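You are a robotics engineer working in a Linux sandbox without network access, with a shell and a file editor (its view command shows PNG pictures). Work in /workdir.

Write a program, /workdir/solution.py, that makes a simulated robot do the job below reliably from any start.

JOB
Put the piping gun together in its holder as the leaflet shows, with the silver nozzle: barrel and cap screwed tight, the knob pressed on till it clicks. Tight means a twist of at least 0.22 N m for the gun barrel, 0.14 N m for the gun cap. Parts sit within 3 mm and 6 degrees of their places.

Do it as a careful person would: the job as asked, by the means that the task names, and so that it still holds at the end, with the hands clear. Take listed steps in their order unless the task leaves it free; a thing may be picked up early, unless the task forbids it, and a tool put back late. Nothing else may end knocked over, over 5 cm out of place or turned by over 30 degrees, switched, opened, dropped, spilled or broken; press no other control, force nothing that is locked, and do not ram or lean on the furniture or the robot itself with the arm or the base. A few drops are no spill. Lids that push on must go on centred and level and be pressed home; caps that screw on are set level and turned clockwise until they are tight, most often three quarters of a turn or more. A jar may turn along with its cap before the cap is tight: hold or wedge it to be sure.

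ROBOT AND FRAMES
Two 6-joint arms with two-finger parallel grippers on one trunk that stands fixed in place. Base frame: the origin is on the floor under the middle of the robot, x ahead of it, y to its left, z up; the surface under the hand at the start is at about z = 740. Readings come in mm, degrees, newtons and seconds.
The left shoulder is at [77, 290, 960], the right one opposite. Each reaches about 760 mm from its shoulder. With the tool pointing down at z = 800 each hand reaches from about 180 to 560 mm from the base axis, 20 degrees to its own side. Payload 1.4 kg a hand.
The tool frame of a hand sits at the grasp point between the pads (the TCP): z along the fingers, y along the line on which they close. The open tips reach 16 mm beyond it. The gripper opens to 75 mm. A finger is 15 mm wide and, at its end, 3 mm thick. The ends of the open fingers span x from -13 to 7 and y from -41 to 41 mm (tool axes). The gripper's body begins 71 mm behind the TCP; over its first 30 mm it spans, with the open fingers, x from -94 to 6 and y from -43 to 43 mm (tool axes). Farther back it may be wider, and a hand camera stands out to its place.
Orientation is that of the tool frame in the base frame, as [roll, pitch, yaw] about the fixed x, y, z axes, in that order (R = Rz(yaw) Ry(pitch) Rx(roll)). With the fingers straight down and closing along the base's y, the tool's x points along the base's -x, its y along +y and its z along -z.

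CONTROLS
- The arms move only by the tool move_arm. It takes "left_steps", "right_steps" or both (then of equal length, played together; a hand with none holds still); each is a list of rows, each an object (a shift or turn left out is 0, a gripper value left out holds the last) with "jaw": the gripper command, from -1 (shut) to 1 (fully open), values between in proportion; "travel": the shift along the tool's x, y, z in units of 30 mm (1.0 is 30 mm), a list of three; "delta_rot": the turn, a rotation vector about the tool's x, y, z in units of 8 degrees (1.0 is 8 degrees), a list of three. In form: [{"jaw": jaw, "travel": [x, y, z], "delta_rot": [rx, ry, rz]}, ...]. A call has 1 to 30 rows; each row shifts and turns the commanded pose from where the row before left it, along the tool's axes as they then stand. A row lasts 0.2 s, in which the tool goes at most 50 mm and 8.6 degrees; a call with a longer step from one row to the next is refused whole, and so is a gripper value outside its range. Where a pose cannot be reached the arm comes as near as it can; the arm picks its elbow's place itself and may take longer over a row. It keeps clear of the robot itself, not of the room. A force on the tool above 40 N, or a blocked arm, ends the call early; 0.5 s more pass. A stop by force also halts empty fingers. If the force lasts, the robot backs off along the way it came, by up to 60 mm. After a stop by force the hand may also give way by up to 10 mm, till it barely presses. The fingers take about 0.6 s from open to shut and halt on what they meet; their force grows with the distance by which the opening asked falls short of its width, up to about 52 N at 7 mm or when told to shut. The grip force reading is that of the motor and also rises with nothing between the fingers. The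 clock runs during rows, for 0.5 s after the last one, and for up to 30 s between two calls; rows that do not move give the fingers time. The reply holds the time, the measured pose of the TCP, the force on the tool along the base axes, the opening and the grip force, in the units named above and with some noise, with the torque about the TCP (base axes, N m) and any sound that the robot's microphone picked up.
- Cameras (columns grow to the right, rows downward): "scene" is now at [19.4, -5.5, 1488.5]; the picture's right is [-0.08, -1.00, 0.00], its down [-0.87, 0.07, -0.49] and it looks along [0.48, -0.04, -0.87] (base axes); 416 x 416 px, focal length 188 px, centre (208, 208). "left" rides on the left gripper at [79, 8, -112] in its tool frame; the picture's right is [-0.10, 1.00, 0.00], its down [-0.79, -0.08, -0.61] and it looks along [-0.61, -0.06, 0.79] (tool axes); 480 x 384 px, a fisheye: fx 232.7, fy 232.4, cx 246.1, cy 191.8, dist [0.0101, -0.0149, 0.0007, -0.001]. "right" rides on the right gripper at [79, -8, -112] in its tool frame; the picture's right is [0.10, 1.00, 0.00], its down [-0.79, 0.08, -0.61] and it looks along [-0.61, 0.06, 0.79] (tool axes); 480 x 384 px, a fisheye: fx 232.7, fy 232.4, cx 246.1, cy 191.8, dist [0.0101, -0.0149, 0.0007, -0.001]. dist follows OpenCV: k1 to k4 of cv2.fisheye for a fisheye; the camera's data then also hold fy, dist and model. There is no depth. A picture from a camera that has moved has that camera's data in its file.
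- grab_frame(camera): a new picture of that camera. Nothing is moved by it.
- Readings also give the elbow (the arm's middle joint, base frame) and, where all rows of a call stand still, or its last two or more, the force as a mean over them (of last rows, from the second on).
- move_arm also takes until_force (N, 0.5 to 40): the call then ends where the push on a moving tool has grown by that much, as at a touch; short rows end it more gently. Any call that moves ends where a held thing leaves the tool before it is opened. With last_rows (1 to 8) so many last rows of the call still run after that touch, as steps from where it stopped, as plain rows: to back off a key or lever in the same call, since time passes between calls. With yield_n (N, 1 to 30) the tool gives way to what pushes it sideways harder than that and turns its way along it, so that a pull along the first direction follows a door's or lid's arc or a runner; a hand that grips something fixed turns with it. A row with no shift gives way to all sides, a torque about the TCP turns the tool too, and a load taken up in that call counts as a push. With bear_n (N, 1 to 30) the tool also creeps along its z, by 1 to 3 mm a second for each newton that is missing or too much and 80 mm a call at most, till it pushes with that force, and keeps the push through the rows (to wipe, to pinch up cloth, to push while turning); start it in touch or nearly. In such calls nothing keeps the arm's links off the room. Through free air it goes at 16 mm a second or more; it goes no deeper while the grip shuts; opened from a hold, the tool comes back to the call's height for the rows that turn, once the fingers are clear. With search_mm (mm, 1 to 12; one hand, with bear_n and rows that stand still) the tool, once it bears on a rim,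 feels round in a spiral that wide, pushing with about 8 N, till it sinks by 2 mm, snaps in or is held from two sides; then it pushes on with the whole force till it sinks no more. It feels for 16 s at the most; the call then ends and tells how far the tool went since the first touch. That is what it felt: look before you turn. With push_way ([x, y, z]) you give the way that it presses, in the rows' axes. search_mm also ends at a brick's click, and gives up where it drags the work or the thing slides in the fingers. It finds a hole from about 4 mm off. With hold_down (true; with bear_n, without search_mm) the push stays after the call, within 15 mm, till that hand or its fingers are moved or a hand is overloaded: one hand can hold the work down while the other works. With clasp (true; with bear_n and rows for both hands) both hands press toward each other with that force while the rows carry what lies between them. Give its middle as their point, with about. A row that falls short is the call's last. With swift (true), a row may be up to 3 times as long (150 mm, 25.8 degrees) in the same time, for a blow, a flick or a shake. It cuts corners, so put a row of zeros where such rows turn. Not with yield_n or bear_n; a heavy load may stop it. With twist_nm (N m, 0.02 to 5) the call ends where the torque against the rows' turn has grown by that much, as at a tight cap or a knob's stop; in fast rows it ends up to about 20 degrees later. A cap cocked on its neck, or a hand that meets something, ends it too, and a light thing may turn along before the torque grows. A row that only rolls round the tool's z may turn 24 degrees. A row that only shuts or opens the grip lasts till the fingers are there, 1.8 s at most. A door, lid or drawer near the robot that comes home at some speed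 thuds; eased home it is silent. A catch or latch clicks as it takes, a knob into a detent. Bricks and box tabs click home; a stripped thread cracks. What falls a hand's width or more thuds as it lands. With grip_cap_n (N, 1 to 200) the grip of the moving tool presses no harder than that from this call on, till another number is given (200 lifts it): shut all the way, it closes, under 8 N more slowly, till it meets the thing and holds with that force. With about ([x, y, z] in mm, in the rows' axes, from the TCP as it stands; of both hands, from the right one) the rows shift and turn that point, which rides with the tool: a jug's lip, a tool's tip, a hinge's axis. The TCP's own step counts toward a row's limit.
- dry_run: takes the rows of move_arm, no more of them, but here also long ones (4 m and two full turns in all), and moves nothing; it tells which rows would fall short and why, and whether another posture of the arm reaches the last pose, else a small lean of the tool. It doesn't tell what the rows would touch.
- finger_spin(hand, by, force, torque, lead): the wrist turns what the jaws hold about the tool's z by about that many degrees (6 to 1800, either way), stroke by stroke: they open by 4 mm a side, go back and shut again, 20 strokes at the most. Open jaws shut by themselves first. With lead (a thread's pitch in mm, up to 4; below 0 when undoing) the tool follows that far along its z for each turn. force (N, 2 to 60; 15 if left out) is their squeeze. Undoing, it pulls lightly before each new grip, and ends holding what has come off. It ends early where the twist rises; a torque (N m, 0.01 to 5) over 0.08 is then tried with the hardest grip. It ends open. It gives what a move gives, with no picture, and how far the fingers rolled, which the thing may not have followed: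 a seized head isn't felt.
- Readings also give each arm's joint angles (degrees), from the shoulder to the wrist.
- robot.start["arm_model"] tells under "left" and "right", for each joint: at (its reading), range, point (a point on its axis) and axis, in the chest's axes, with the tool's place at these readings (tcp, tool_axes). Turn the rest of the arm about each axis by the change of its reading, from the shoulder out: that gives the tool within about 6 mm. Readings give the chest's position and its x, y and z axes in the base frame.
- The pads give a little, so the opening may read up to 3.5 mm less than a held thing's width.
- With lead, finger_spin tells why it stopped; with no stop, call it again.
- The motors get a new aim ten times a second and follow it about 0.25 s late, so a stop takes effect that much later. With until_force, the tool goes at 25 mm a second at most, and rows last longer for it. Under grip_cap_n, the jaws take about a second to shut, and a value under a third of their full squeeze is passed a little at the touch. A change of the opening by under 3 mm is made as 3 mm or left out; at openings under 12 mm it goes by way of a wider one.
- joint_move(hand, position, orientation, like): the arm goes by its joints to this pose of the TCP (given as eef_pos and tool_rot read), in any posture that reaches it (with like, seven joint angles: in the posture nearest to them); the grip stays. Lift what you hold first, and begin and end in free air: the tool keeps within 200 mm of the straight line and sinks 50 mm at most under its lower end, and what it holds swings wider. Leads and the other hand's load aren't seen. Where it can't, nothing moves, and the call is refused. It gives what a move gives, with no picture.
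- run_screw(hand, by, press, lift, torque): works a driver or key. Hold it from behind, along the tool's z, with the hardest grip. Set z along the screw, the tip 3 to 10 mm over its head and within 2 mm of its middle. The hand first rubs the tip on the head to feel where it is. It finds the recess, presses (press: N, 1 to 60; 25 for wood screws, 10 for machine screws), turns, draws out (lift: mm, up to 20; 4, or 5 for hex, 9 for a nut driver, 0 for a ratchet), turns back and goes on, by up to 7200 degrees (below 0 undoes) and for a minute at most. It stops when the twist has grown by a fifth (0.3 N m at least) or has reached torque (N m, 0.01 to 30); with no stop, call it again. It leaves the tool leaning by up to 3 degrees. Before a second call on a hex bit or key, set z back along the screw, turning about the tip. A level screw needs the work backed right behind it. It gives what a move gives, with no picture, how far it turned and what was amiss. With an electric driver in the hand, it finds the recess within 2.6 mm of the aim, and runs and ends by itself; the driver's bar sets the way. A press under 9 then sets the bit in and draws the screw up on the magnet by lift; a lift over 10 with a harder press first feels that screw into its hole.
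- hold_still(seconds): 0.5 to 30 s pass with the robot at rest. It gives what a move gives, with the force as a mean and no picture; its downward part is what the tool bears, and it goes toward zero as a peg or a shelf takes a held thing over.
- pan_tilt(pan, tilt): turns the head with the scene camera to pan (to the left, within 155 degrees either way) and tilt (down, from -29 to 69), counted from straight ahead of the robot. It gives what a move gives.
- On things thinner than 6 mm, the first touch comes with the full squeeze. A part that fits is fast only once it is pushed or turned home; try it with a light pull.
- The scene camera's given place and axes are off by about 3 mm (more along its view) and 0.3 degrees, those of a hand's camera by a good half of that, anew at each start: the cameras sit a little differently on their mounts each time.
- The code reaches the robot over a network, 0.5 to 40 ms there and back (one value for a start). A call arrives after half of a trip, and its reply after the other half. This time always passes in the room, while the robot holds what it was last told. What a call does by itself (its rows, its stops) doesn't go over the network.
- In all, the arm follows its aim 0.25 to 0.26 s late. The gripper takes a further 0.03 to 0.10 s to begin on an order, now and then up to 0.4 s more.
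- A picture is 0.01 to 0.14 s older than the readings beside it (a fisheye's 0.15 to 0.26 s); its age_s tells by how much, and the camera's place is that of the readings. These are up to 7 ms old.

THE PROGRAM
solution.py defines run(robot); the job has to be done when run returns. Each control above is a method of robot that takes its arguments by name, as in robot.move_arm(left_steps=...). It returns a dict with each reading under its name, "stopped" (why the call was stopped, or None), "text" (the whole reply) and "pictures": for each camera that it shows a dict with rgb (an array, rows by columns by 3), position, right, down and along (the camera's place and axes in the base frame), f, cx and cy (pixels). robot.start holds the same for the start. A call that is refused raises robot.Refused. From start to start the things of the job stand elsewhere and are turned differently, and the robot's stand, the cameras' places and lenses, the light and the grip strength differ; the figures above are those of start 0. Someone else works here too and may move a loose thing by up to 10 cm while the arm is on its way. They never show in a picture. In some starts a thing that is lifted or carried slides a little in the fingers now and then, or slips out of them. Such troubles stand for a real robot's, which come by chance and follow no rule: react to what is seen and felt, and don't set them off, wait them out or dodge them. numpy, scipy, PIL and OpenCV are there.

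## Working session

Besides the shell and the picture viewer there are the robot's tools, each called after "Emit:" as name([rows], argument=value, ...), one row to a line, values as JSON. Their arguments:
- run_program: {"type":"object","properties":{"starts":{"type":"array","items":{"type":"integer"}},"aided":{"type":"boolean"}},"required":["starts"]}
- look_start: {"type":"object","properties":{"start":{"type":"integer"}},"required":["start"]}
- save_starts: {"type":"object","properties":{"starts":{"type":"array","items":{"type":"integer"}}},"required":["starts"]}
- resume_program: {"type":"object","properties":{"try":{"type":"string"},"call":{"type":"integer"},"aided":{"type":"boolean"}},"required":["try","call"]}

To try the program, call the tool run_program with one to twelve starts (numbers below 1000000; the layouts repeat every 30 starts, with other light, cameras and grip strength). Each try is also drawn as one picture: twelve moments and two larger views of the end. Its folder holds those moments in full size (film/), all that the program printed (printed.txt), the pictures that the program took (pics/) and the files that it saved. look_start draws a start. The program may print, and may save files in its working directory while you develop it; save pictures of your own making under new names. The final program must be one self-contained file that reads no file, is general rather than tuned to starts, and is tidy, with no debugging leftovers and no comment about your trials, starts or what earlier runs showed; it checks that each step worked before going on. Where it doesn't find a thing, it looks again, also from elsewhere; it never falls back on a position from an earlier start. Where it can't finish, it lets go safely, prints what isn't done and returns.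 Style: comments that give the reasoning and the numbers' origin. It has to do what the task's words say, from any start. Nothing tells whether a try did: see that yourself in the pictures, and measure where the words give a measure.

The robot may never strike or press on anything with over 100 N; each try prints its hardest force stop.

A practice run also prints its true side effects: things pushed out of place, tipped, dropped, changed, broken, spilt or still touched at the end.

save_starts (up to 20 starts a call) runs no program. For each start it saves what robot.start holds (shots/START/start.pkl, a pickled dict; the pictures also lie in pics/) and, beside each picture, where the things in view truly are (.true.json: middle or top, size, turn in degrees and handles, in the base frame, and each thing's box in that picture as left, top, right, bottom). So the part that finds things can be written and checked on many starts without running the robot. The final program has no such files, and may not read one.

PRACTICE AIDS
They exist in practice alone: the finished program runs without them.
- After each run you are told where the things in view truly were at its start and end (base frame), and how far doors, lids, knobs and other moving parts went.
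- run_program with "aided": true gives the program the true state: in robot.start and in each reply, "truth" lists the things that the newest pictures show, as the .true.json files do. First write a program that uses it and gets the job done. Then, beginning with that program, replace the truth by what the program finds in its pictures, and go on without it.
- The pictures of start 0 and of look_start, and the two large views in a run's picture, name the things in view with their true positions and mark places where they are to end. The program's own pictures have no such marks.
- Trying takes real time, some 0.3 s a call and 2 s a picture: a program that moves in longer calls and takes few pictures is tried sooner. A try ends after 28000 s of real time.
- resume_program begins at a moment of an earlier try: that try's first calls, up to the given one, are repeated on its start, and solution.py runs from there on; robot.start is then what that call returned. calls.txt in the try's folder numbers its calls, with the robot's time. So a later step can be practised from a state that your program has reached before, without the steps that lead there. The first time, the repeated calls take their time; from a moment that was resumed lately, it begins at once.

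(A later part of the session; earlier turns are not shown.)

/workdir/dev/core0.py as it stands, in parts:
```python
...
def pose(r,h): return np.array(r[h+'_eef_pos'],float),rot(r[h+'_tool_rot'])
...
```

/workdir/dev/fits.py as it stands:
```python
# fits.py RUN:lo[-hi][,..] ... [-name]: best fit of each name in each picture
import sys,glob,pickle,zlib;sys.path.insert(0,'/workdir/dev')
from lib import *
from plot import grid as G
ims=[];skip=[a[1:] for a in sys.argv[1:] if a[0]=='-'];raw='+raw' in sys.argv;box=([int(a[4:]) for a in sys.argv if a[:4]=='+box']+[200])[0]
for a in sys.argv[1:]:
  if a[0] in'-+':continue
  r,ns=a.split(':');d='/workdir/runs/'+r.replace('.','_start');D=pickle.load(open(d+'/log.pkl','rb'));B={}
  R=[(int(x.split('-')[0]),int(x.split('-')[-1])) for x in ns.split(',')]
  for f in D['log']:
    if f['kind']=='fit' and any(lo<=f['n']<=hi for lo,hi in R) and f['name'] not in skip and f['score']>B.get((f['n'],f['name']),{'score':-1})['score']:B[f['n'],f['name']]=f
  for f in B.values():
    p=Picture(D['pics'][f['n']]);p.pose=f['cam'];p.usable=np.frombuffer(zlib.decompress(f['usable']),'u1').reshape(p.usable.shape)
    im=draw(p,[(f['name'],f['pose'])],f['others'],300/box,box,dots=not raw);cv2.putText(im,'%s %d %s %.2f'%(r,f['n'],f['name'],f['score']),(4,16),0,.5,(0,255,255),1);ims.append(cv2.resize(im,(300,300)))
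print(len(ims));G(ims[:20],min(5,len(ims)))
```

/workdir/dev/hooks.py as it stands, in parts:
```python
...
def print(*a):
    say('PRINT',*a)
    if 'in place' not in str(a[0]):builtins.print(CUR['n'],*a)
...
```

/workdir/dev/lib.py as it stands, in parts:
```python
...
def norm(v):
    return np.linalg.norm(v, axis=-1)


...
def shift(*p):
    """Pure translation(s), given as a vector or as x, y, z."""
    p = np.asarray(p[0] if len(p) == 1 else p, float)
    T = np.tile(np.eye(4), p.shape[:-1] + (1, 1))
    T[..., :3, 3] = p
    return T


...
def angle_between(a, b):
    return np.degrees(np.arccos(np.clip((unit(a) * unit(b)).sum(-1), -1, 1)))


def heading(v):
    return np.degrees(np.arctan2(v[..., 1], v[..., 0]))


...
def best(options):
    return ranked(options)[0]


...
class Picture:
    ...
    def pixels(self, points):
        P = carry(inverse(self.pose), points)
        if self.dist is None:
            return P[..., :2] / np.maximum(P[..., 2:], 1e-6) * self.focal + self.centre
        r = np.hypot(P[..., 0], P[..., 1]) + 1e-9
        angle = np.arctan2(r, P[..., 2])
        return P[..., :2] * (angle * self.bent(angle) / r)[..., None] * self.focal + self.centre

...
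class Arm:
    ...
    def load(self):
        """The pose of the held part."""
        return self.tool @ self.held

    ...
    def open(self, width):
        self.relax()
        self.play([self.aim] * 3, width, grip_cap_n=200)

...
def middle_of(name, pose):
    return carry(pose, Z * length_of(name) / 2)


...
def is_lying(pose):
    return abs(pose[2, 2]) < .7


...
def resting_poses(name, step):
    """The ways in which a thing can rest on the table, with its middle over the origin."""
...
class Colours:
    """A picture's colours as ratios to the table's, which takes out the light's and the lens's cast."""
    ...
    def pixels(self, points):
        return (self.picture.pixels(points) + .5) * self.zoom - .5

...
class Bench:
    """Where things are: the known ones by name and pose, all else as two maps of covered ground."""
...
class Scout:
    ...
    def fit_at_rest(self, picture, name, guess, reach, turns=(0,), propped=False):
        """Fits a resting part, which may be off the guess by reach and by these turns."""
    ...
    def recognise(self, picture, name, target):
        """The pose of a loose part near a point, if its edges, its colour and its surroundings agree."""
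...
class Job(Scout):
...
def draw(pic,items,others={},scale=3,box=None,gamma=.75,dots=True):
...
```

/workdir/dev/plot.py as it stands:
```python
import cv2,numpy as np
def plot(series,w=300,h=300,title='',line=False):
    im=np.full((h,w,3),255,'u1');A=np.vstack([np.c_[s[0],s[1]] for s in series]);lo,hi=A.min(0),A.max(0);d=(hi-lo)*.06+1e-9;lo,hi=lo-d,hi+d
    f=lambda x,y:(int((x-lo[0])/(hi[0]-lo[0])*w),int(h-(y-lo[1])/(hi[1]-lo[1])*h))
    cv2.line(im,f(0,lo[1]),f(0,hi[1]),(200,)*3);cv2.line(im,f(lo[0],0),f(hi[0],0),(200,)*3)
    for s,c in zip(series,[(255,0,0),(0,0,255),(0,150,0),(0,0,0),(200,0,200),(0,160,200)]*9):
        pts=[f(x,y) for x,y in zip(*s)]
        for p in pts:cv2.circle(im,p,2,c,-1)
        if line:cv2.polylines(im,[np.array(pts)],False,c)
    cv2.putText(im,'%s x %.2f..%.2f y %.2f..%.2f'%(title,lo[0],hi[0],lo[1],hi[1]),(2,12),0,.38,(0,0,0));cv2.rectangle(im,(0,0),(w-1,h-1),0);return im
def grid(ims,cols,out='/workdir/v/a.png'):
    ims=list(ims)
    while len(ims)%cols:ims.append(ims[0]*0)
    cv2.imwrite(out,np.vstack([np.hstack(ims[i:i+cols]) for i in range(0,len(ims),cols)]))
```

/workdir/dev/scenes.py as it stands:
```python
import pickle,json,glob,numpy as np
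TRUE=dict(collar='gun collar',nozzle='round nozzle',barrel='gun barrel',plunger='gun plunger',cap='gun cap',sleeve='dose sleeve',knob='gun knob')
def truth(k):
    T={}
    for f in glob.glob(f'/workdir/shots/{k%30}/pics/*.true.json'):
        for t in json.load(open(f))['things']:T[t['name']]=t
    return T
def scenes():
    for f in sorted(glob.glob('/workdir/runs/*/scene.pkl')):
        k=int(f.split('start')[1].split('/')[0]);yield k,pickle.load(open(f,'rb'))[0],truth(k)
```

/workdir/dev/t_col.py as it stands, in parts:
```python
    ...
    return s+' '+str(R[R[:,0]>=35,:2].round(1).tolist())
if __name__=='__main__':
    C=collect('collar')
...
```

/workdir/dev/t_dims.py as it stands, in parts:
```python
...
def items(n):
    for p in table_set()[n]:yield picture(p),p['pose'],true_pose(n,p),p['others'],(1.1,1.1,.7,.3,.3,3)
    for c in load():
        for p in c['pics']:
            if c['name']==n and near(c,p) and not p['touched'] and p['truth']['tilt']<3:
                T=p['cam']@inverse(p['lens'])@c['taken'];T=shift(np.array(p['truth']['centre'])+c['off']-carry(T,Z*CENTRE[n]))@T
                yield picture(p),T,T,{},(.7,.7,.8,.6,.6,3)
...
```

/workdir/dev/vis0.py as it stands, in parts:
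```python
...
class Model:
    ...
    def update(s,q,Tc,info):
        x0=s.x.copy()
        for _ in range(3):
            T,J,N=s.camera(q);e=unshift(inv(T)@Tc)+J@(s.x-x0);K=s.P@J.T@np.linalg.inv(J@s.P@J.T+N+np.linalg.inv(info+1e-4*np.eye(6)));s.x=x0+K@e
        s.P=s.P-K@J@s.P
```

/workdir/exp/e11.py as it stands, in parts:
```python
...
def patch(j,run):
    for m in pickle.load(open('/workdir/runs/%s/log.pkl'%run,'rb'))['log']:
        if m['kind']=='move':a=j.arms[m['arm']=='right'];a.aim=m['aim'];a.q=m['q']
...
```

View /workdir/v/a.png

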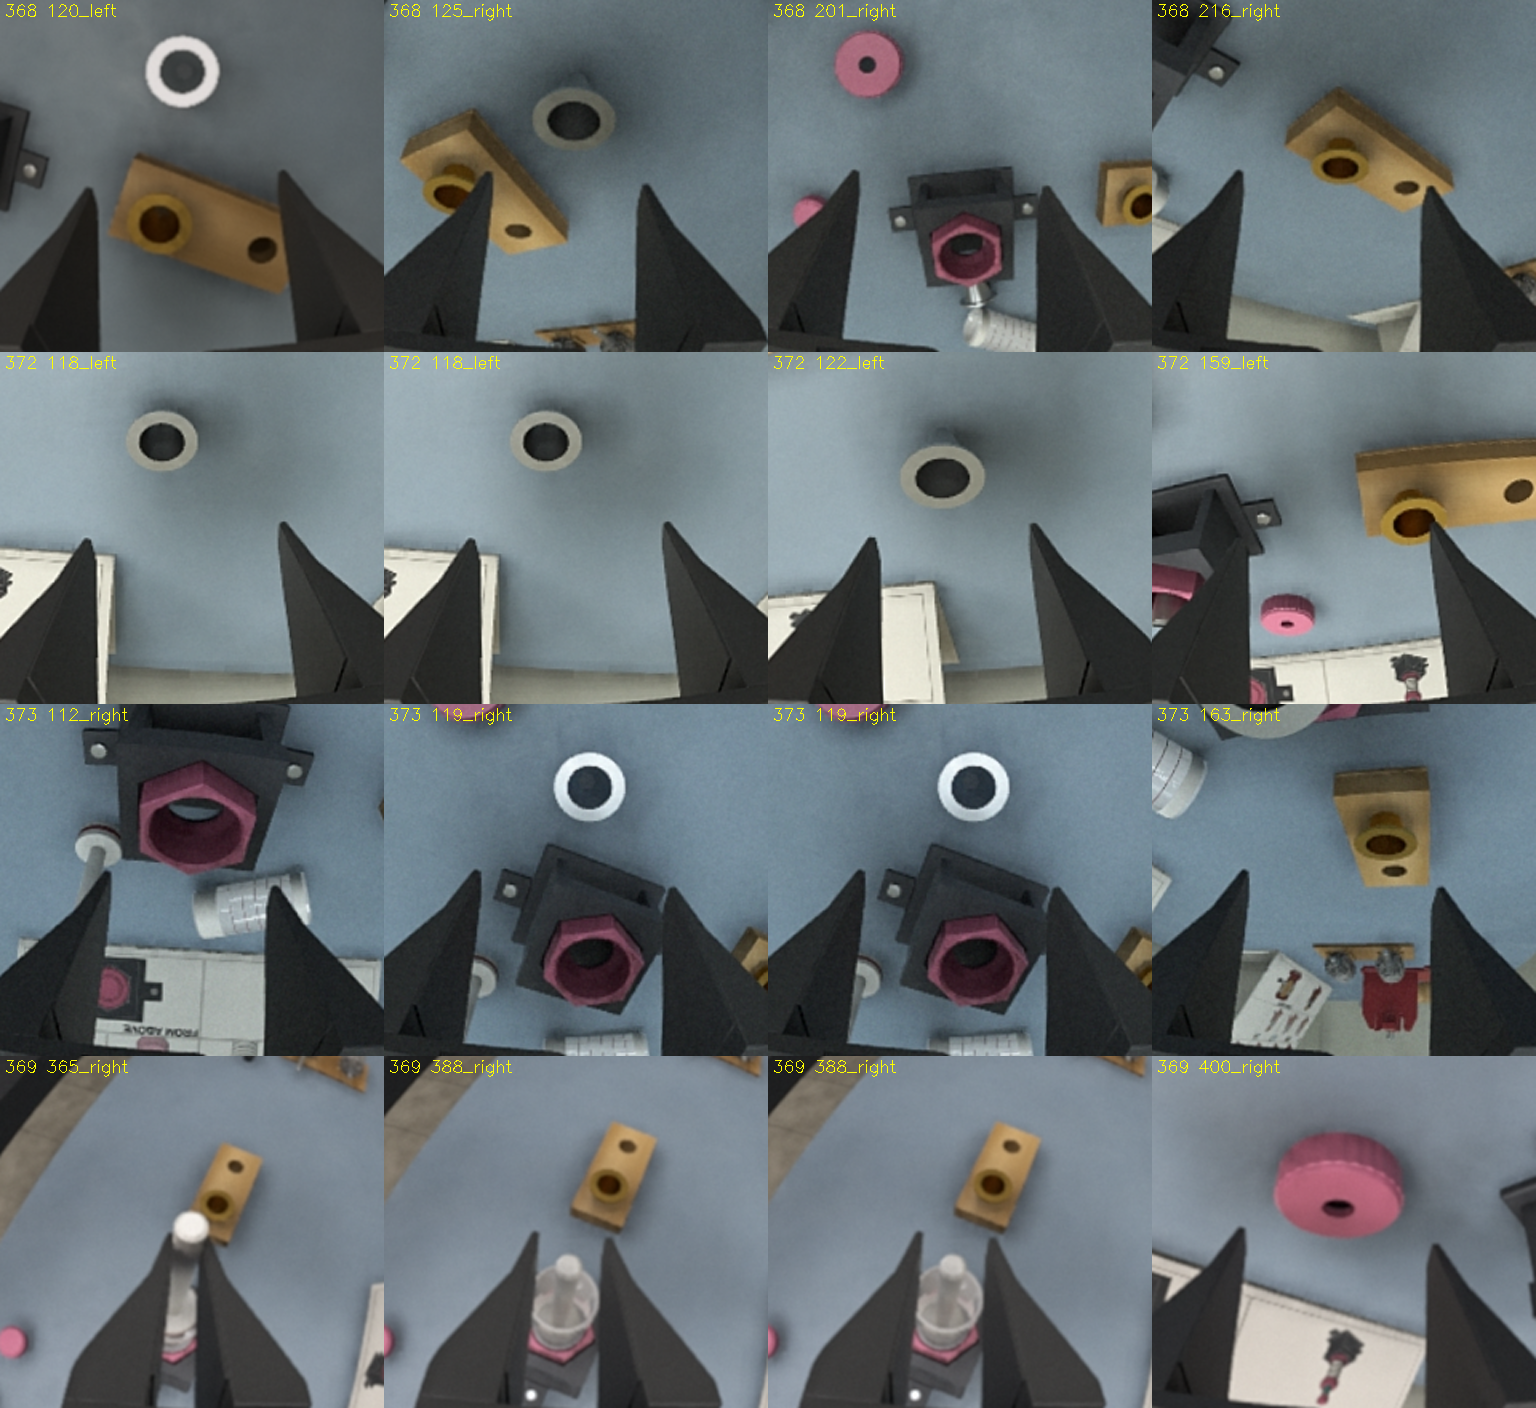

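```bash
cd /workdir && cat > /tmp/p.py <<'E'
# p.py RUN:n,n,... [box] : pictures by call number
import sys,pickle,cv2,numpy as np
ims=[]
box=(130,40,370,260)
for a in sys.argv[1:]:
    if a[0]=='@':box=tuple(map(int,a[1:].split(',')));continue
    r,ns=a.split(':');D=pickle.load(open('/workdir/runs/%s/log.pkl'%r.replace('.','_start'),'rb'))
    ks=np.array([k for k,v in D['pics'].items() if v['camera']!='scene'])
    for n in map(int,ns.split(',')):
        k=ks[np.abs(ks-n).argmin()]
        im=D['pics'][k]['rgb'][box[1]:box[3],box[0]:box[2],::-1];z=330/im.shape[1]
        im=cv2.resize((255*(im/255)**.8).astype('u1'),None,fx=z,fy=z,interpolation=cv2.INTER_CUBIC)
        cv2.putText(im,'%s %d'%(r,k),(4,16),0,.55,(0,255,255),1);ims.append(im)
n=4
while len(ims)%n:ims.append(0*ims[0])
cv2.imwrite('/workdir/v/a.png',np.vstack([np.hstack(ims[k:k+n]) for k in range(0,len(ims),n)]))
E
python /tmp/p.py 057.368:120,123,206,215 057.372:120,123 057.373:117,121 057.369:378,381,400,425
```

```text
(no output)
```

View /workdir/v/a.png

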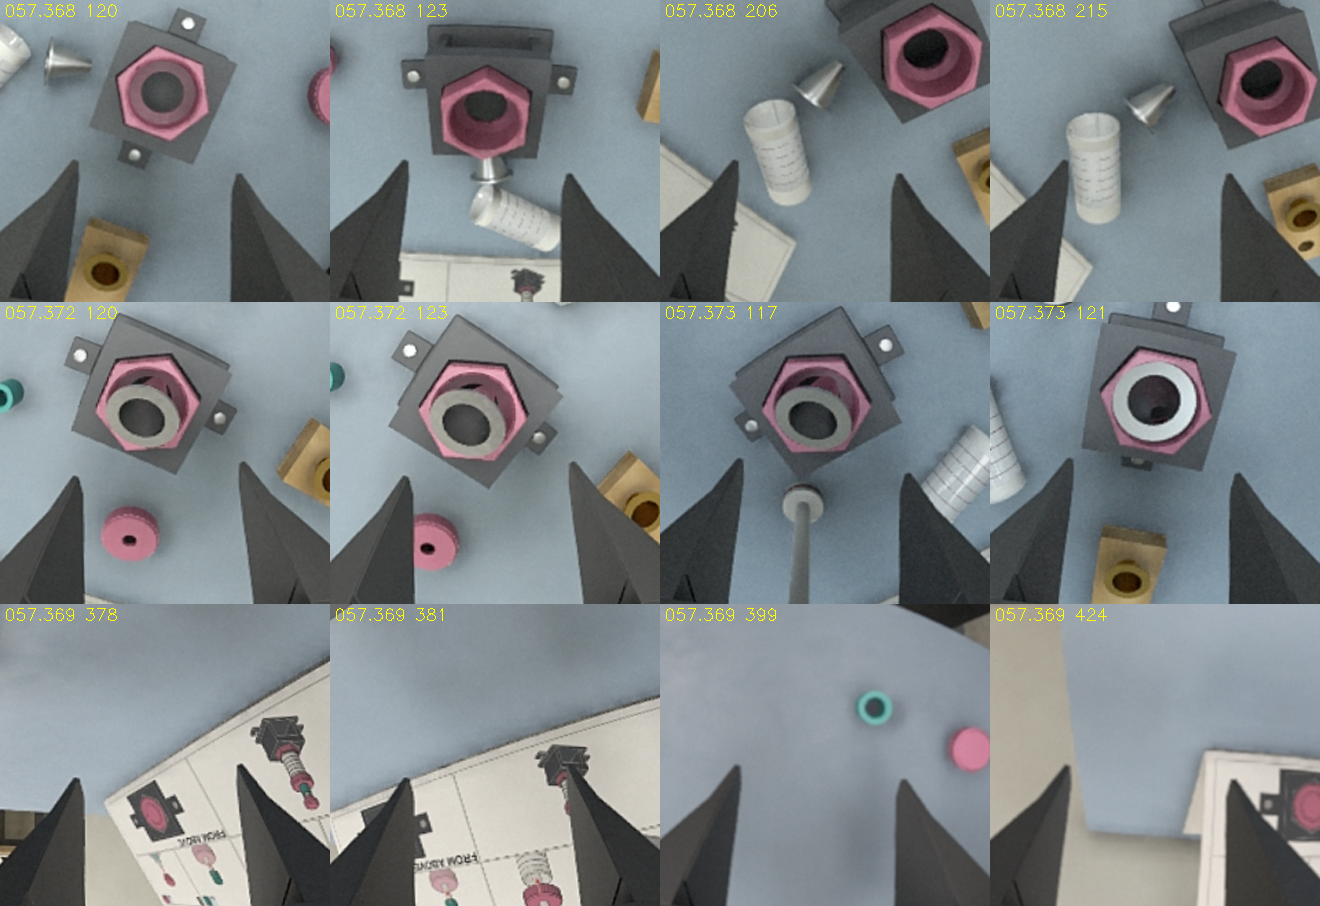

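```bash
cd /workdir && sed -n '/^\[12[3-9] /,/^\[234 /p' runs/057_start368/dbg.txt | grep -E "around|recognise|PRINT|survey" | cut -c1-150 | head -60; ls dev; sed -n 1,60p dev/show.py
```

```text
[123 219] > survey
[129 231]   recognise nozzle None truth 
[132 234]   recognise nozzle None truth 
[135 237]   recognise nozzle None truth 
[138 240]   recognise nozzle None truth 
[149 266]   recognise nozzle None truth 
[164 300]   around 0.93 overlap 0.76
[164 300]   recognise nozzle None truth 
[167 304]   recognise nozzle None truth 
[170 309] PRINT Trouble: the nozzle is nowhere to be seen.
[173 312] > survey
[179 324]   recognise nozzle None truth 
[183 335]   recognise nozzle None truth 
[187 348]   recognise nozzle None truth 
[191 358]   around 0.91 overlap 0.82
[191 358]   recognise nozzle None truth 
[194 363]   around 0.92 overlap 0.75
[194 363]   recognise nozzle None truth 
[203 377]   around 0.71 overlap 0.48
[203 377]   recognise nozzle None truth 
[206 383]   around 0.84 overlap 0.58
[206 383]   recognise nozzle [ 459.2 -105.2  752. ] tilt 67 head 2 truth 
[209 388]   around 0.75 overlap 0.69
[209 388]   recognise nozzle None truth 
[212 395]   around 0.75 overlap 0.68
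[212 395]   recognise nozzle None truth 
[215 402]   around 0.85 overlap 0.74
[215 402]   recognise nozzle [ 464.8 -103.7  752.1] tilt 67 head 128 truth 
[231 448] PRINT Trouble: the nozzle is nowhere to be seen.
G.pkl
ba0.py
cal1.py
cal2.py
cal3.py
cal4.py
cal5.py
cal6.py
cal7.py
cal8.py
core0.py
e1.py
e2.py
e3.py
ed.py
fing.py
fits.py
fits2.py
g.pkl
hooks.py
inhand.py
lib.py
mont.py
moves.py
off.py
offjob.py
plot.py
rows.pkl
scenes.py
show.py
sinks.py
steps.py
t7.py
t_bar.py
t_bias.py
t_coh.py
t_col.py
t_dbg.py
t_depth.py
t_dims.py
t_empty.py
t_empty2.py
t_feas.py
t_feas2.py
t_fence.py
t_load.py
t_load2.py
t_mouth.py
t_moves.py
t_nb.py
t_noz.py
t_open.py
t_park.py
t_plan.py
t_press.py
t_press2.py
t_rec.py
t_rec2.py
t_rec3.py
t_refit.py
t_refit2.py
t_route.py
t_route2.py
t_route3.py
t_self.py
t_self2.py
t_self3.py
t_self4.py
t_self5.py
t_self6.py
t_self7.py
t_self8.py
t_survey.py
t_sv2.py
t_tab.py
t_tmp.py
t_upt.py
t_why2.py
t_wrist.py
vis0.py
why.py
def draw(pic,items,others={},scale=3,box=None,gamma=.75,dots=True):
    im=(255*(np.clip(pic.rgb[...,::-1],0,255)/255)**gamma).astype('u1');im=cv2.resize(im,None,fx=scale,fy=scale,interpolation=cv2.INTER_CUBIC);U=[np.zeros((0,2))]
    for (name,T),col in zip(items,[(0,255,0),(0,255,255),(255,0,0),(0,0,255)]*5):
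        P=pic.in_sight(name,T,others)[0];uv=(pic.pixels(carry(T,P))+.5)*scale-.5;U.append(uv)
        for u in uv[::2] if dots else ():cv2.circle(im,tuple(np.round(u*16).astype(int)),10,col,-1,cv2.LINE_AA,4)
    if box:
        U=np.vstack(U);c=((U.min(0)+U.max(0))/2 if len(U) else np.array([240,100])*scale).astype(int);b=int(box*scale);im=cv2.copyMakeBorder(im,b,b,b,b,0);im=im[c[1]+b//2:c[1]+b//2+b,c[0]+b//2:c[0]+b//2+b]
    return im
```

```bash
cd /workdir && python dev/fits.py 057.368:129-215 -holder +box130
```

```text
17
```

View /workdir/v/a.png

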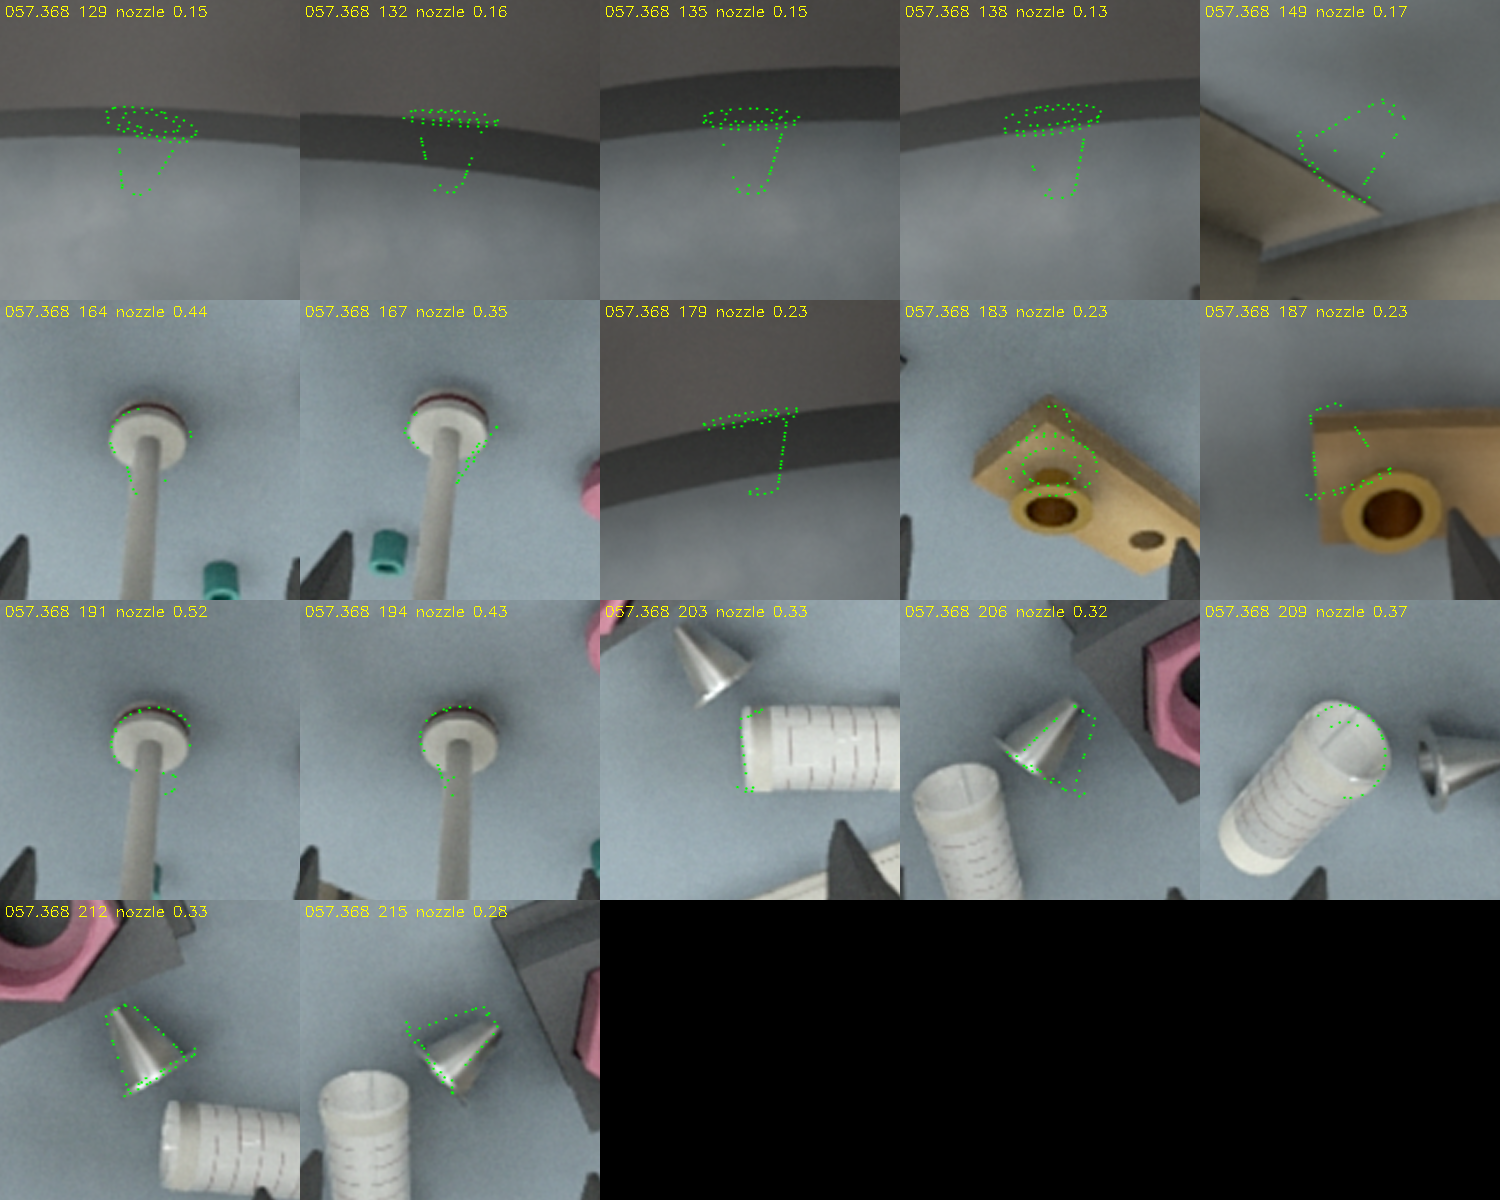

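```bash
cd /workdir && ls -lt dev | head -20; cat dev/t_rec3.py; cat dev/offjob.py; nproc; free -g | head -2; du -sh runs
```

```text
total 732
-rw-r--r-- 1 agent agent 102141 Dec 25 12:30 lib.py
-rw-r--r-- 1 agent agent   3118 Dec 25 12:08 t_col.py
-rw-r--r-- 1 agent agent   1062 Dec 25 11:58 t_bias.py
-rw-r--r-- 1 agent agent    982 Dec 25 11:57 t_open.py
-rw-r--r-- 1 agent agent   1015 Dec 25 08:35 t_upt.py
-rw-r--r-- 1 agent agent   6794 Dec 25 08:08 hooks.py
-rw-r--r-- 1 agent agent    561 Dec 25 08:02 t_route3.py
-rw-r--r-- 1 agent agent   2037 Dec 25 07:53 t_route2.py
-rw-r--r-- 1 agent agent    767 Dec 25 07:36 t_nb.py
-rw-r--r-- 1 agent agent    474 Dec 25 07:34 t_plan.py
-rw-r--r-- 1 agent agent   1290 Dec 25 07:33 t_tmp.py
-rw-r--r-- 1 agent agent    964 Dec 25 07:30 t_press2.py
-rw-r--r-- 1 agent agent    828 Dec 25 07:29 t_press.py
-rw-r--r-- 1 agent agent    534 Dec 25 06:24 t_fence.py
-rw-r--r-- 1 agent agent   1656 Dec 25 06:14 t_rec3.py
-rw-r--r-- 1 agent agent   1340 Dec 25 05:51 t_feas.py
-rw-r--r-- 1 agent agent   1939 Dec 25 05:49 t_feas2.py
-rw-r--r-- 1 agent agent    918 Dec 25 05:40 t_self8.py
-rw-r--r-- 1 agent agent   1097 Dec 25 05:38 t_self7.py
# t_rec3.py RUNGLOB[:lo-hi] : re-run recognise, compare with the truth
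from offjob import *
import glob,time
from builtins import print
np.set_printoptions(precision=0)
verbose='-v' in sys.argv;stat={}
for a in [a for a in sys.argv[1:] if a[0]!='-']:
  r,_,ns=a.partition(':');lo,hi=map(int,(ns or '0-99999').split('-'))
  for d in sorted(glob.glob('/workdir/runs/'+r.replace('.','_start'))):
    D=pickle.load(open(d+'/log.pkl','rb'));j=quick(D['bench'])
    for x in D['log']:
        if x['kind']!='rec' or not lo<=x['n']<=hi:continue
        n,name=x['n'],x['name'];p=Picture(D['pics'][n]);p.pose=x['cam'];p.usable=np.frombuffer(zlib.decompress(x['usable']),'u1').reshape(p.usable.shape)
        j.places.clear();j.places.update(x['places']);j.done=x['done'];S.LOG.clear();t0=time.process_time()
        q=j.recognise(p,name,x['target']);t=D['pics'][n]['truth'];t=t['things'] if isinstance(t,dict) else t
        t=[y for y in t or () if y['name']==TRUE[name]];t=t[0] if t else None
        there=t is not None and norm(np.array(t['centre'])-x['target'])<70
        sc=max(y['score'] for y in S.LOG if y['kind']=='fit')
        if q is None:k='miss' if there else 'none'
        else:k='ok' if t and norm(middle_of(name,q)-t['centre'])<16 and (abs(angle_between(q[:3,2],Z)-t['tilt'])<8 or name=='sleeve') else 'WRONG'
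        stat[name,k]=stat.get((name,k),0)+1
        if verbose or k not in('ok','none'):print(d[-12:],n,name,k,'%.2f'%sc,*([] if q is None else [middle_of(name,q),'tilt %.0f head %.0f'%(angle_between(q[:3,2],Z),heading(q[:3,2]))]),t and (t['centre'],t['tilt']),'%.0fs'%(time.process_time()-t0),flush=True)
print(sorted(stat.items()))
import sys;sys.path.insert(0,'/workdir/dev');sys.path.insert(0,'/workdir')
import solution as S
from solution import *
from scenes import truth,scenes
S.say=lambda *a:None
class Fake:
    def __init__(s,d):s.d=d
    def pan_tilt(s,**k):pass
    def grab_frame(s,camera):return {'pictures':{'scene':s.d}}
def job_for(d):
    j=restore(Fake(d),'021_start0',34);j.bench=Bench();j.places=j.bench.places;j.done=[]
    for a in j.arms:a.q=PARKED.copy();a.anchor=lambda:None;a.glide=lambda *a,**k:None;a.model.state[:]=0
    j.first_survey();return j
def alljobs():
    try:return pickle.load(open('/tmp/jobs.pkl','rb'))
    except Exception:pass
    out={}
    for k,d,T in scenes():
        j=job_for(d);out[k%30]=(dict(j.bench.__dict__),T)
    pickle.dump(out,open('/tmp/jobs.pkl','wb'));return out
def quick(b):
    j=restore(None,'021_start0',34);j.bench.__dict__.update(b);j.bench.places=j.places=dict(b['places']);j.done=[]
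    for a in j.arms:a.q=PARKED.copy();a.model.state[:]=0
    return j
from builtins import print
2
               total        used        free      shared  buff/cache   available
Mem:               3           0           3           0           0           3
13G	runs
```

```bash
cd /workdir && df -h /workdir | tail -1; cat > dev/mkrec.py <<'E'
# collects all recognise() calls that are not of as-laid-out parts
import sys,glob,pickle,os;sys.path.insert(0,'/workdir/dev')
import numpy as np
out=[]
TRUE=dict(collar='gun collar',nozzle='round nozzle',barrel='gun barrel',plunger='gun plunger',cap='gun cap',sleeve='dose sleeve',knob='gun knob')
for d in sorted(glob.glob('/workdir/runs/0[3-9]*')):
    if not os.path.exists(d+'/log.pkl'):continue
    try:D=pickle.load(open(d+'/log.pkl','rb'))
    except Exception as e:print(d,e);continue
    R=[x for x in D['log'] if x['kind']=='rec' and 'places' in x and 'done' in x]
    c={}
    for x in R:c[x['name']]=c.get(x['name'],0)+1
    aided=any(p.get('truth') for p in D['pics'].values())
    s={k:v for k,v in c.items() if v>2}
    if s:print(d[-12:],'aided' if aided else '',s)
E
python dev/mkrec.py
```

```text
/dev/vda        252G   15G   67G  19% /
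031_start121 aided {'barrel': 3, 'plunger': 5, 'cap': 3}
031_start123 aided {'barrel': 3, 'plunger': 5, 'knob': 5}
031_start126 aided {'barrel': 3, 'plunger': 24}
031_start132 aided {'plunger': 9, 'cap': 6, 'knob': 5}
031_start136 aided {'plunger': 8, 'knob': 5}
031_start140 aided {'nozzle': 15, 'barrel': 11}
031_start145 aided {'collar': 11, 'nozzle': 9}
031_start149 aided {'collar': 5}
032_start126 aided {'nozzle': 4, 'sleeve': 3, 'knob': 3}
032_start140 aided {'knob': 3, 'nozzle': 10, 'sleeve': 3}
032_start149 aided {'barrel': 3, 'nozzle': 3, 'sleeve': 3}
032_start150 aided {'collar': 3, 'cap': 3, 'sleeve': 3, 'knob': 3}
032_start153 aided {'barrel': 98}
/032_start67 aided {'nozzle': 12, 'barrel': 3, 'cap': 4}
035_start212 aided {'collar': 6, 'barrel': 4, 'plunger': 4, 'knob': 3}
035_start217 aided {'collar': 3, 'nozzle': 3, 'barrel': 4}
035_start223 aided {'nozzle': 45}
035_start228 aided {'plunger': 6, 'sleeve': 3, 'knob': 5}
035_start234 aided {'collar': 3, 'nozzle': 39}
035_start239 aided {'nozzle': 22}
036_start239 aided {'nozzle': 16}
037_start234 aided {'nozzle': 12}
038_start239 aided {'nozzle': 14}
039_start239 aided {'nozzle': 12}
040_start239 aided {'nozzle': 5}
041_start234 aided {'nozzle': 20}
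045_start307 aided {'barrel': 3}
045_start309 aided {'nozzle': 5}
045_start310 aided {'nozzle': 20}
047_start317 aided {'barrel': 5}
049_start336 aided {'plunger': 5, 'cap': 3, 'sleeve': 9, 'knob': 19}
049_start337 aided {'collar': 9, 'barrel': 9, 'plunger': 10, 'sleeve': 3}
049_start338 aided {'nozzle': 35, 'plunger': 6, 'sleeve': 6}
049_start339 aided {'nozzle': 3, 'plunger': 5, 'knob': 7}
049_start340 aided {'barrel': 3, 'plunger': 6, 'knob': 5}
049_start341 aided {'collar': 3, 'nozzle': 4, 'plunger': 3}
049_start342 aided {'barrel': 3, 'plunger': 100}
049_start343 aided {'nozzle': 5, 'barrel': 3, 'plunger': 7}
049_start344 aided {'barrel': 3, 'plunger': 7, 'knob': 5}
049_start345 aided {'knob': 11}
056_start358 aided {'collar': 7}
056_start359 aided {'collar': 24}
056_start361 aided {'collar': 21}
056_start363 aided {'collar': 15}
056_start366 aided {'plunger': 4, 'knob': 5}
057_start368  {'nozzle': 41}
057_start369  {'plunger': 3, 'cap': 43}
057_start370  {'barrel': 3, 'plunger': 5, 'cap': 3, 'knob': 3}
057_start371  {'plunger': 9}
057_start372  {'nozzle': 39}
057_start373  {'nozzle': 34}
```

```bash
cd /workdir && cat > dev/mkrec.py <<'E'
# collects recognise() calls with truth into /tmp/rec/<name>.pkl
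import sys,glob,pickle,os,re;sys.path.insert(0,'/workdir/dev')
import numpy as np
TRUE=dict(collar='gun collar',nozzle='round nozzle',barrel='gun barrel',plunger='gun plunger',cap='gun cap',sleeve='dose sleeve',knob='gun knob')
out={k:[] for k in TRUE};os.makedirs('/tmp/rec',exist_ok=True)
extra={'057_start368':('nozzle',123,dict(centre=[459,-96,752],tilt=67))}
for d in sorted(glob.glob('/workdir/runs/0[3-9]*')):
    if not os.path.exists(d+'/log.pkl'):continue
    D=pickle.load(open(d+'/log.pkl','rb'));r=d.split('/')[-1]
    aided=any(p.get('truth') for p in D['pics'].values())
    if not aided and r not in extra:continue
    for x in D['log']:
        if x['kind']!='rec' or 'done' not in x:continue
        n,name=x['n'],x['name'];pic=D['pics'][n];t=pic['truth'];t=t['things'] if isinstance(t,dict) else t
        t=[y for y in t or () if y['name']==TRUE[name]];t=t[0] if t else None
        if r in extra:
            if name!=extra[r][0] or n<extra[r][1]:continue
            t=extra[r][2]
        out[name].append(dict(x,run=r,pic={k:v for k,v in pic.items() if k!='truth'},truth=t,open=D['bench']['open_cells'],foreign=D['bench'].get('foreign')))
for k,v in out.items():
    pickle.dump(v,open(f'/tmp/rec/{k}.pkl','wb'))
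    th=[x for x in v if x['truth'] and np.linalg.norm(np.array(x['truth']['centre'])-x['target'])<70]
    print(k,len(v),'there',len(th),'not laid out',sum(abs(x['truth']['tilt']-(90 if k=='barrel' else 0))>5 for x in th))
E
python dev/mkrec.py
cat > dev/t_rec4.py <<'E'
# t_rec4.py name[,name] [-v] [-there] [run filter]: re-run recognise on /tmp/rec
import os;os.environ['OMP_NUM_THREADS']=os.environ['OPENBLAS_NUM_THREADS']='1'
import sys,pickle,zlib,time;sys.path.insert(0,'/workdir/dev')
from lib import *
import lib
from multiprocessing import Pool
cv2.setNumThreads(1);np.set_printoptions(precision=0,suppress=True)
def setup(x):
    j=Job.__new__(Job);j.bench=Bench();j.bench.open_cells=x['open']
    if x['foreign'] is not None:j.bench.foreign=x['foreign']
    j.places=j.bench.places;j.places.update(x['places']);j.done=x['done']
    p=Picture(x['pic']);p.pose=x['cam'];p.usable=np.frombuffer(zlib.decompress(x['usable']),'u1').reshape(p.usable.shape)
    return j,p
def is_there(x):return x['truth'] is not None and norm(np.array(x['truth']['centre'])-x['target'])<70
def one(i):
    x=C[i];j,p=setup(x);name,t=x['name'],x['truth'];t0=time.process_time()
    try:q=j.recognise(p,name,x['target'])
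    except Trouble:q=None
    if q is None:k='miss' if is_there(x) else 'none'
    else:k='ok' if t and norm(middle_of(name,q)-t['centre'])<16 and (abs(angle_between(q[:3,2],Z)-t['tilt'])<8 or name=='sleeve') else 'WRONG'
    return k,q,time.process_time()-t0
if __name__=='__main__':
  F=[a for a in sys.argv[2:] if a[0]!='-']
  for name in sys.argv[1].split(','):
    C=[x for x in pickle.load(open(f'/tmp/rec/{name}.pkl','rb')) if (not F or any(f in x['run'] for f in F)) and ('-there' not in sys.argv or is_there(x))]
    if '-odd' in sys.argv:C=[x for x in C if not(is_there(x) and abs(x['truth']['tilt']-(90 if name=='barrel' else 0))<5 and x['truth']['centre'][2]<812 and name!='barrel')]
    with Pool(2) as P:R=P.map(one,range(len(C)),1)
    stat={}
    for x,(k,q,dt) in zip(C,R):
        stat[k]=stat.get(k,0)+1;t=x['truth']
        if '-v' in sys.argv or k not in('ok','none') and '-q' not in sys.argv:print(x['run'].replace('_start','.'),x['n'],k,*([] if q is None else [middle_of(name,q),'tilt %.0f head %.0f'%(angle_between(q[:3,2],Z),heading(q[:3,2]))]),t and (t['centre'],t['tilt']),flush=True)
    print(name,sorted(stat.items()),'%.1fs'%np.mean([r[2] for r in R]));pickle.dump(R,open(f'/tmp/rec/last_{name}.pkl','wb'))
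E
time timeout 560 python dev/t_rec4.py nozzle -there -odd
```

```text
collar 211 there 148 not laid out 23
nozzle 435 there 294 not laid out 194
barrel 228 there 217 not laid out 91
plunger 263 there 130 not laid out 63
cap 86 there 82 not laid out 2
sleeve 97 there 95 not laid out 19
knob 136 there 118 not laid out 46
032.67 134 WRONG [ 431. -350.  753.] tilt 81 head 90 ([429.0, -336.0, 752.0], 68)
035.239 196 WRONG [329.  60. 752.] tilt 67 head 113 ([326.0, 63.0, 757.0], 180)
036.239 193 WRONG [331.  63. 752.] tilt 67 head 178 ([326.0, 63.0, 757.0], 180)
036.239 274 WRONG [327.  66. 752.] tilt 67 head 174 ([321.0, 65.0, 757.0], 180)
036.239 307 WRONG [325.  63. 752.] tilt 67 head 151 ([323.0, 64.0, 757.0], 180)
038.239 193 WRONG [331.  62. 752.] tilt 67 head 174 ([326.0, 63.0, 757.0], 180)
038.239 292 WRONG [321.  58. 752.] tilt 67 head -94 ([321.0, 56.0, 757.0], 180)
038.239 344 miss ([320.0, 54.0, 757.0], 180)
040.239 193 WRONG [331.  62. 752.] tilt 67 head 173 ([326.0, 63.0, 757.0], 180)
041.234 229 miss ([686.0, 258.0, 757.0], 180)
041.234 235 miss ([686.0, 258.0, 757.0], 180)
045.310 166 miss ([227.0, -66.0, 752.0], 68)
049.338 175 WRONG [389. -17. 752.] tilt 67 head 100 ([380.0, 0.0, 752.0], 68)
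049.338 192 miss ([380.0, 0.0, 752.0], 68)
049.338 226 miss ([380.0, 0.0, 752.0], 68)
049.338 230 WRONG [395.  10. 752.] tilt 67 head -163 ([380.0, 0.0, 752.0], 68)
049.338 233 WRONG [390.   7. 755.] tilt 98 head -110 ([380.0, 0.0, 752.0], 68)
049.338 269 WRONG [387.   8. 759.] tilt 77 head -112 ([380.0, 0.0, 752.0], 68)
049.338 273 miss ([380.0, 0.0, 752.0], 68)
049.338 322 WRONG [383. -18. 754.] tilt 81 head 88 ([380.0, 0.0, 752.0], 68)
057.368 203 miss ([459, -96, 752], 67)
057.368 209 miss ([459, -96, 752], 67)
057.368 212 miss ([459, -96, 752], 67)
057.368 257 miss ([459, -96, 752], 67)
057.368 262 miss ([459, -96, 752], 67)
057.368 267 miss ([459, -96, 752], 67)
057.368 270 miss ([459, -96, 752], 67)
057.368 276 miss ([459, -96, 752], 67)
057.368 279 miss ([459, -96, 752], 67)
057.368 298 miss ([459, -96, 752], 67)
057.368 301 miss ([459, -96, 752], 67)
057.368 327 miss ([459, -96, 752], 67)
057.368 330 miss ([459, -96, 752], 67)
057.368 339 miss ([459, -96, 752], 67)
057.368 342 miss ([459, -96, 752], 67)
nozzle [('WRONG', 13), ('miss', 22), ('ok', 159)] 0.6s
real	1m3.443s
user	2m4.775s
sys	0m0.260s
```

```bash
cd /workdir && cat > dev/v_rec.py <<'E'
# v_rec.py name run:n,n ... : draws what recognise gives now
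import sys;sys.path.insert(0,'/workdir/dev')
from t_rec4 import *
from plot import grid as G
name=sys.argv[1];C=pickle.load(open(f'/tmp/rec/{name}.pkl','rb'));ims=[]
for a in sys.argv[2:]:
  r,ns=a.split(':')
  for n in map(int,ns.split(',')):
    x=[x for x in C if x['run']==r.replace('.','_start') and x['n']==n][0];j,p=setup(x)
    J=[];_j=Job.judge
    def jd(s,*a,**k):
        o=_j(s,*a,**k);J.append(o);return o
    Job.judge=jd;q=j.recognise(p,name,x['target']);Job.judge=_j
    m,f,o=best(J);c=p.pixels(np.array(x['truth']['centre'],float)) if x['truth'] else p.pixels(x['target'])
    im=draw(p,[(name,f.pose if q is None else q)],{},2.5);im=cv2.copyMakeBorder(im,150,150,150,150,0);u,v=np.clip(c*2.5,0,(1199,959)).astype(int);im=im[v:v+300,u:u+300].copy()
    cv2.putText(im,'%s %d %s m%.2f s%.2f o%.2f'%(r,n,'-' if q is None else '+',m,f.score,o),(4,16),0,.45,(0,255,255),1);ims.append(im)
G(ims,min(5,len(ims)))
E
python dev/v_rec.py nozzle 049.338:175,192,226,230,233,269,273,322 057.368:203,206,209,212,215,257,262,267,270,298 032.67:134 036.239:193
```

```text
(no output)
```

View /workdir/v/a.png

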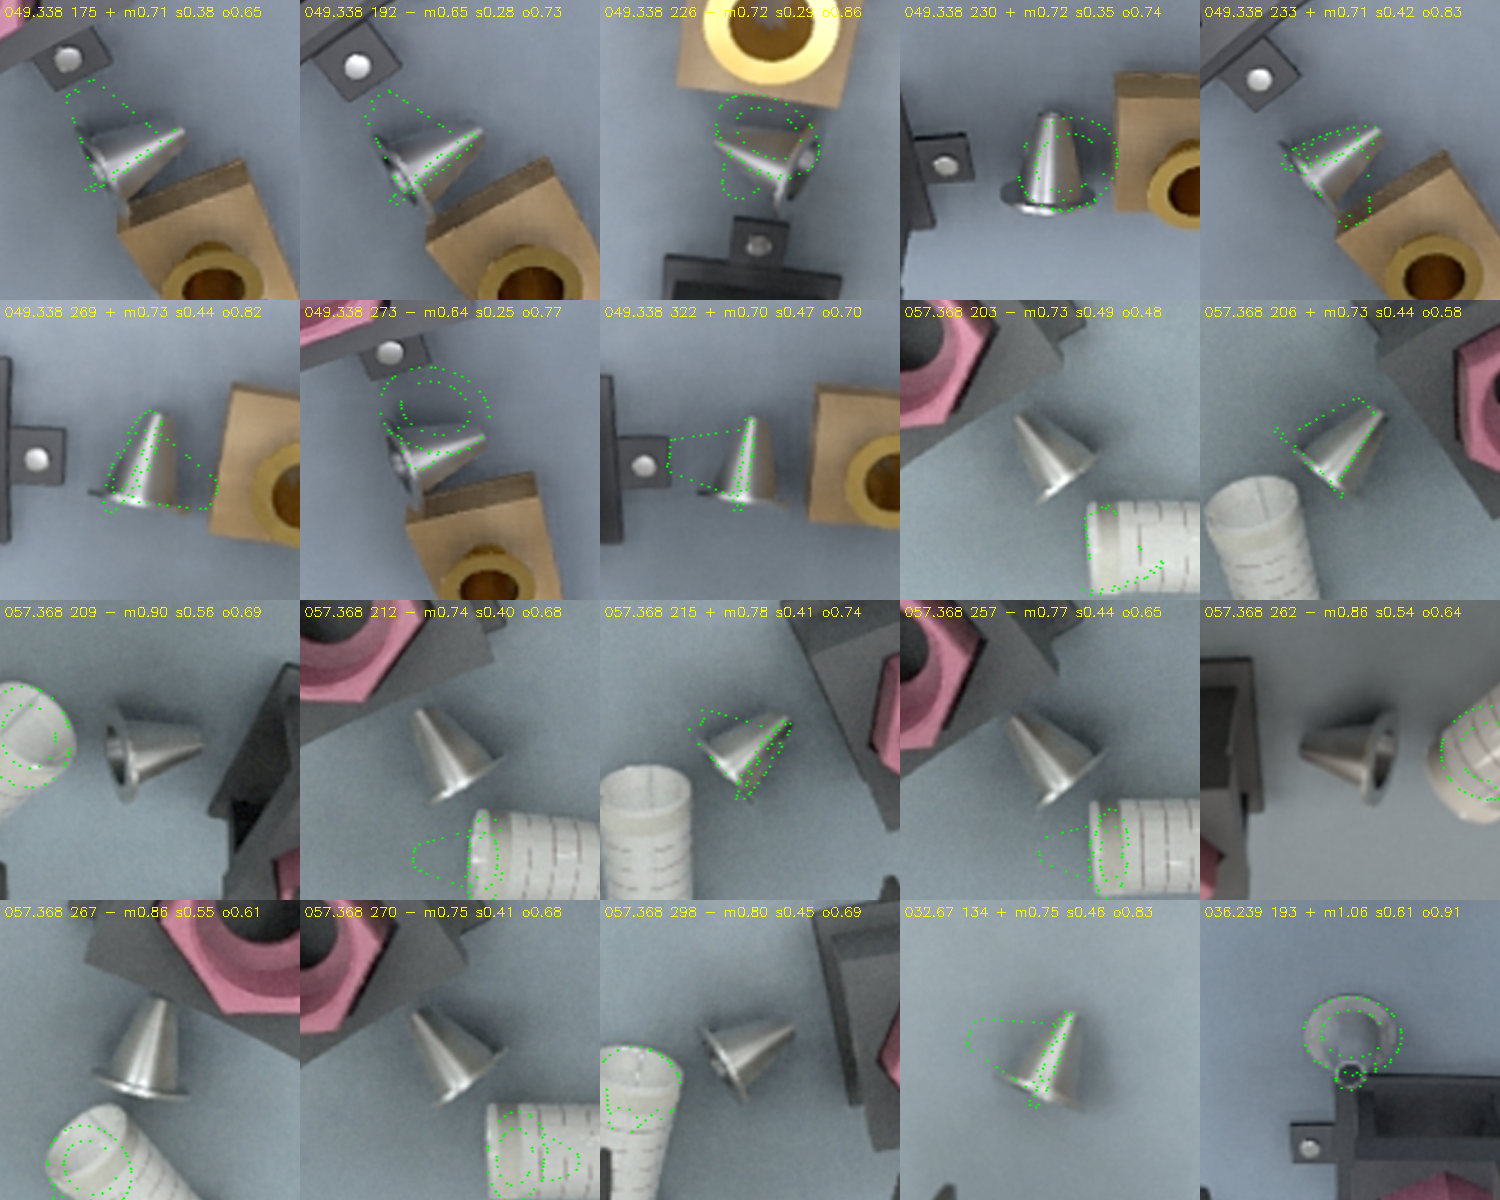

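```bash
cd /workdir && cat > dev/v_true.py <<'E'
import sys;sys.path.insert(0,'/workdir/dev')
from t_rec4 import *
from plot import grid as G
name=sys.argv[1];C=pickle.load(open(f'/tmp/rec/{name}.pkl','rb'));ims=[];ms=[];raw=[]
for a in sys.argv[2:]:
  r,ns=a.split(':')
  for n in map(int,ns.split(',')):
    x=[x for x in C if x['run']==r.replace('.','_start') and x['n']==n][0];j,p=setup(x);t=x['truth'];print(t)
    view=Colours(p,j.bench.open_cells);view.zoom
    head=float(t.get('head',0))
    ways=[w for w in resting_poses(name,10) if is_lying(w)]
    c=np.array(t['centre'],float)
    fits=[j.fit_at_rest(p,name,shift(c[0],c[1],0)@w,10) for w in ways]
    h=HEAD[r] if 0 else None
    c=p.pixels(c);u,v=np.clip(c*3,0,(1439,1151)).astype(int)
    def crop(im):return cv2.copyMakeBorder(im,150,150,150,150,0)[v:v+300,u:u+300].copy()
    f=max(fits,key=lambda f:f.score)
    im=crop(draw(p,[(name,f.pose)],{},3));cv2.putText(im,'%s %d s%.2f h%.0f'%(r,n,f.score,heading(f.pose[:3,2])),(4,16),0,.45,(0,255,255),1);ims.append(im)
    m=np.dstack([view.maps['table'],view.maps['grey'],view.maps['grey']]);ms.append(crop(cv2.resize((m*255).astype('u1'),(1440,1152),interpolation=cv2.INTER_NEAREST)))
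G(ims+ms,len(ims))
E
python dev/v_true.py nozzle 049.338:175,230 057.368:212,267 032.67:134
```

```text
{'name': 'round nozzle', 'centre': [380.0, 0.0, 752.0], 'size': [39.0, 39.0, 34.0], 'yaw': 138.0, 'tilt': 68, 'foot_top_z': [723.0, 780.0]}
{'name': 'round nozzle', 'centre': [380.0, 0.0, 752.0], 'size': [39.0, 39.0, 34.0], 'yaw': 138.0, 'tilt': 68, 'foot_top_z': [723.0, 780.0]}
{'centre': [459, -96, 752], 'tilt': 67}
{'centre': [459, -96, 752], 'tilt': 67}
{'name': 'round nozzle', 'centre': [429.0, -336.0, 752.0], 'size': [39.0, 39.0, 34.0], 'yaw': -74.0, 'tilt': 68, 'foot_top_z': [720.0, 784.0]}
```

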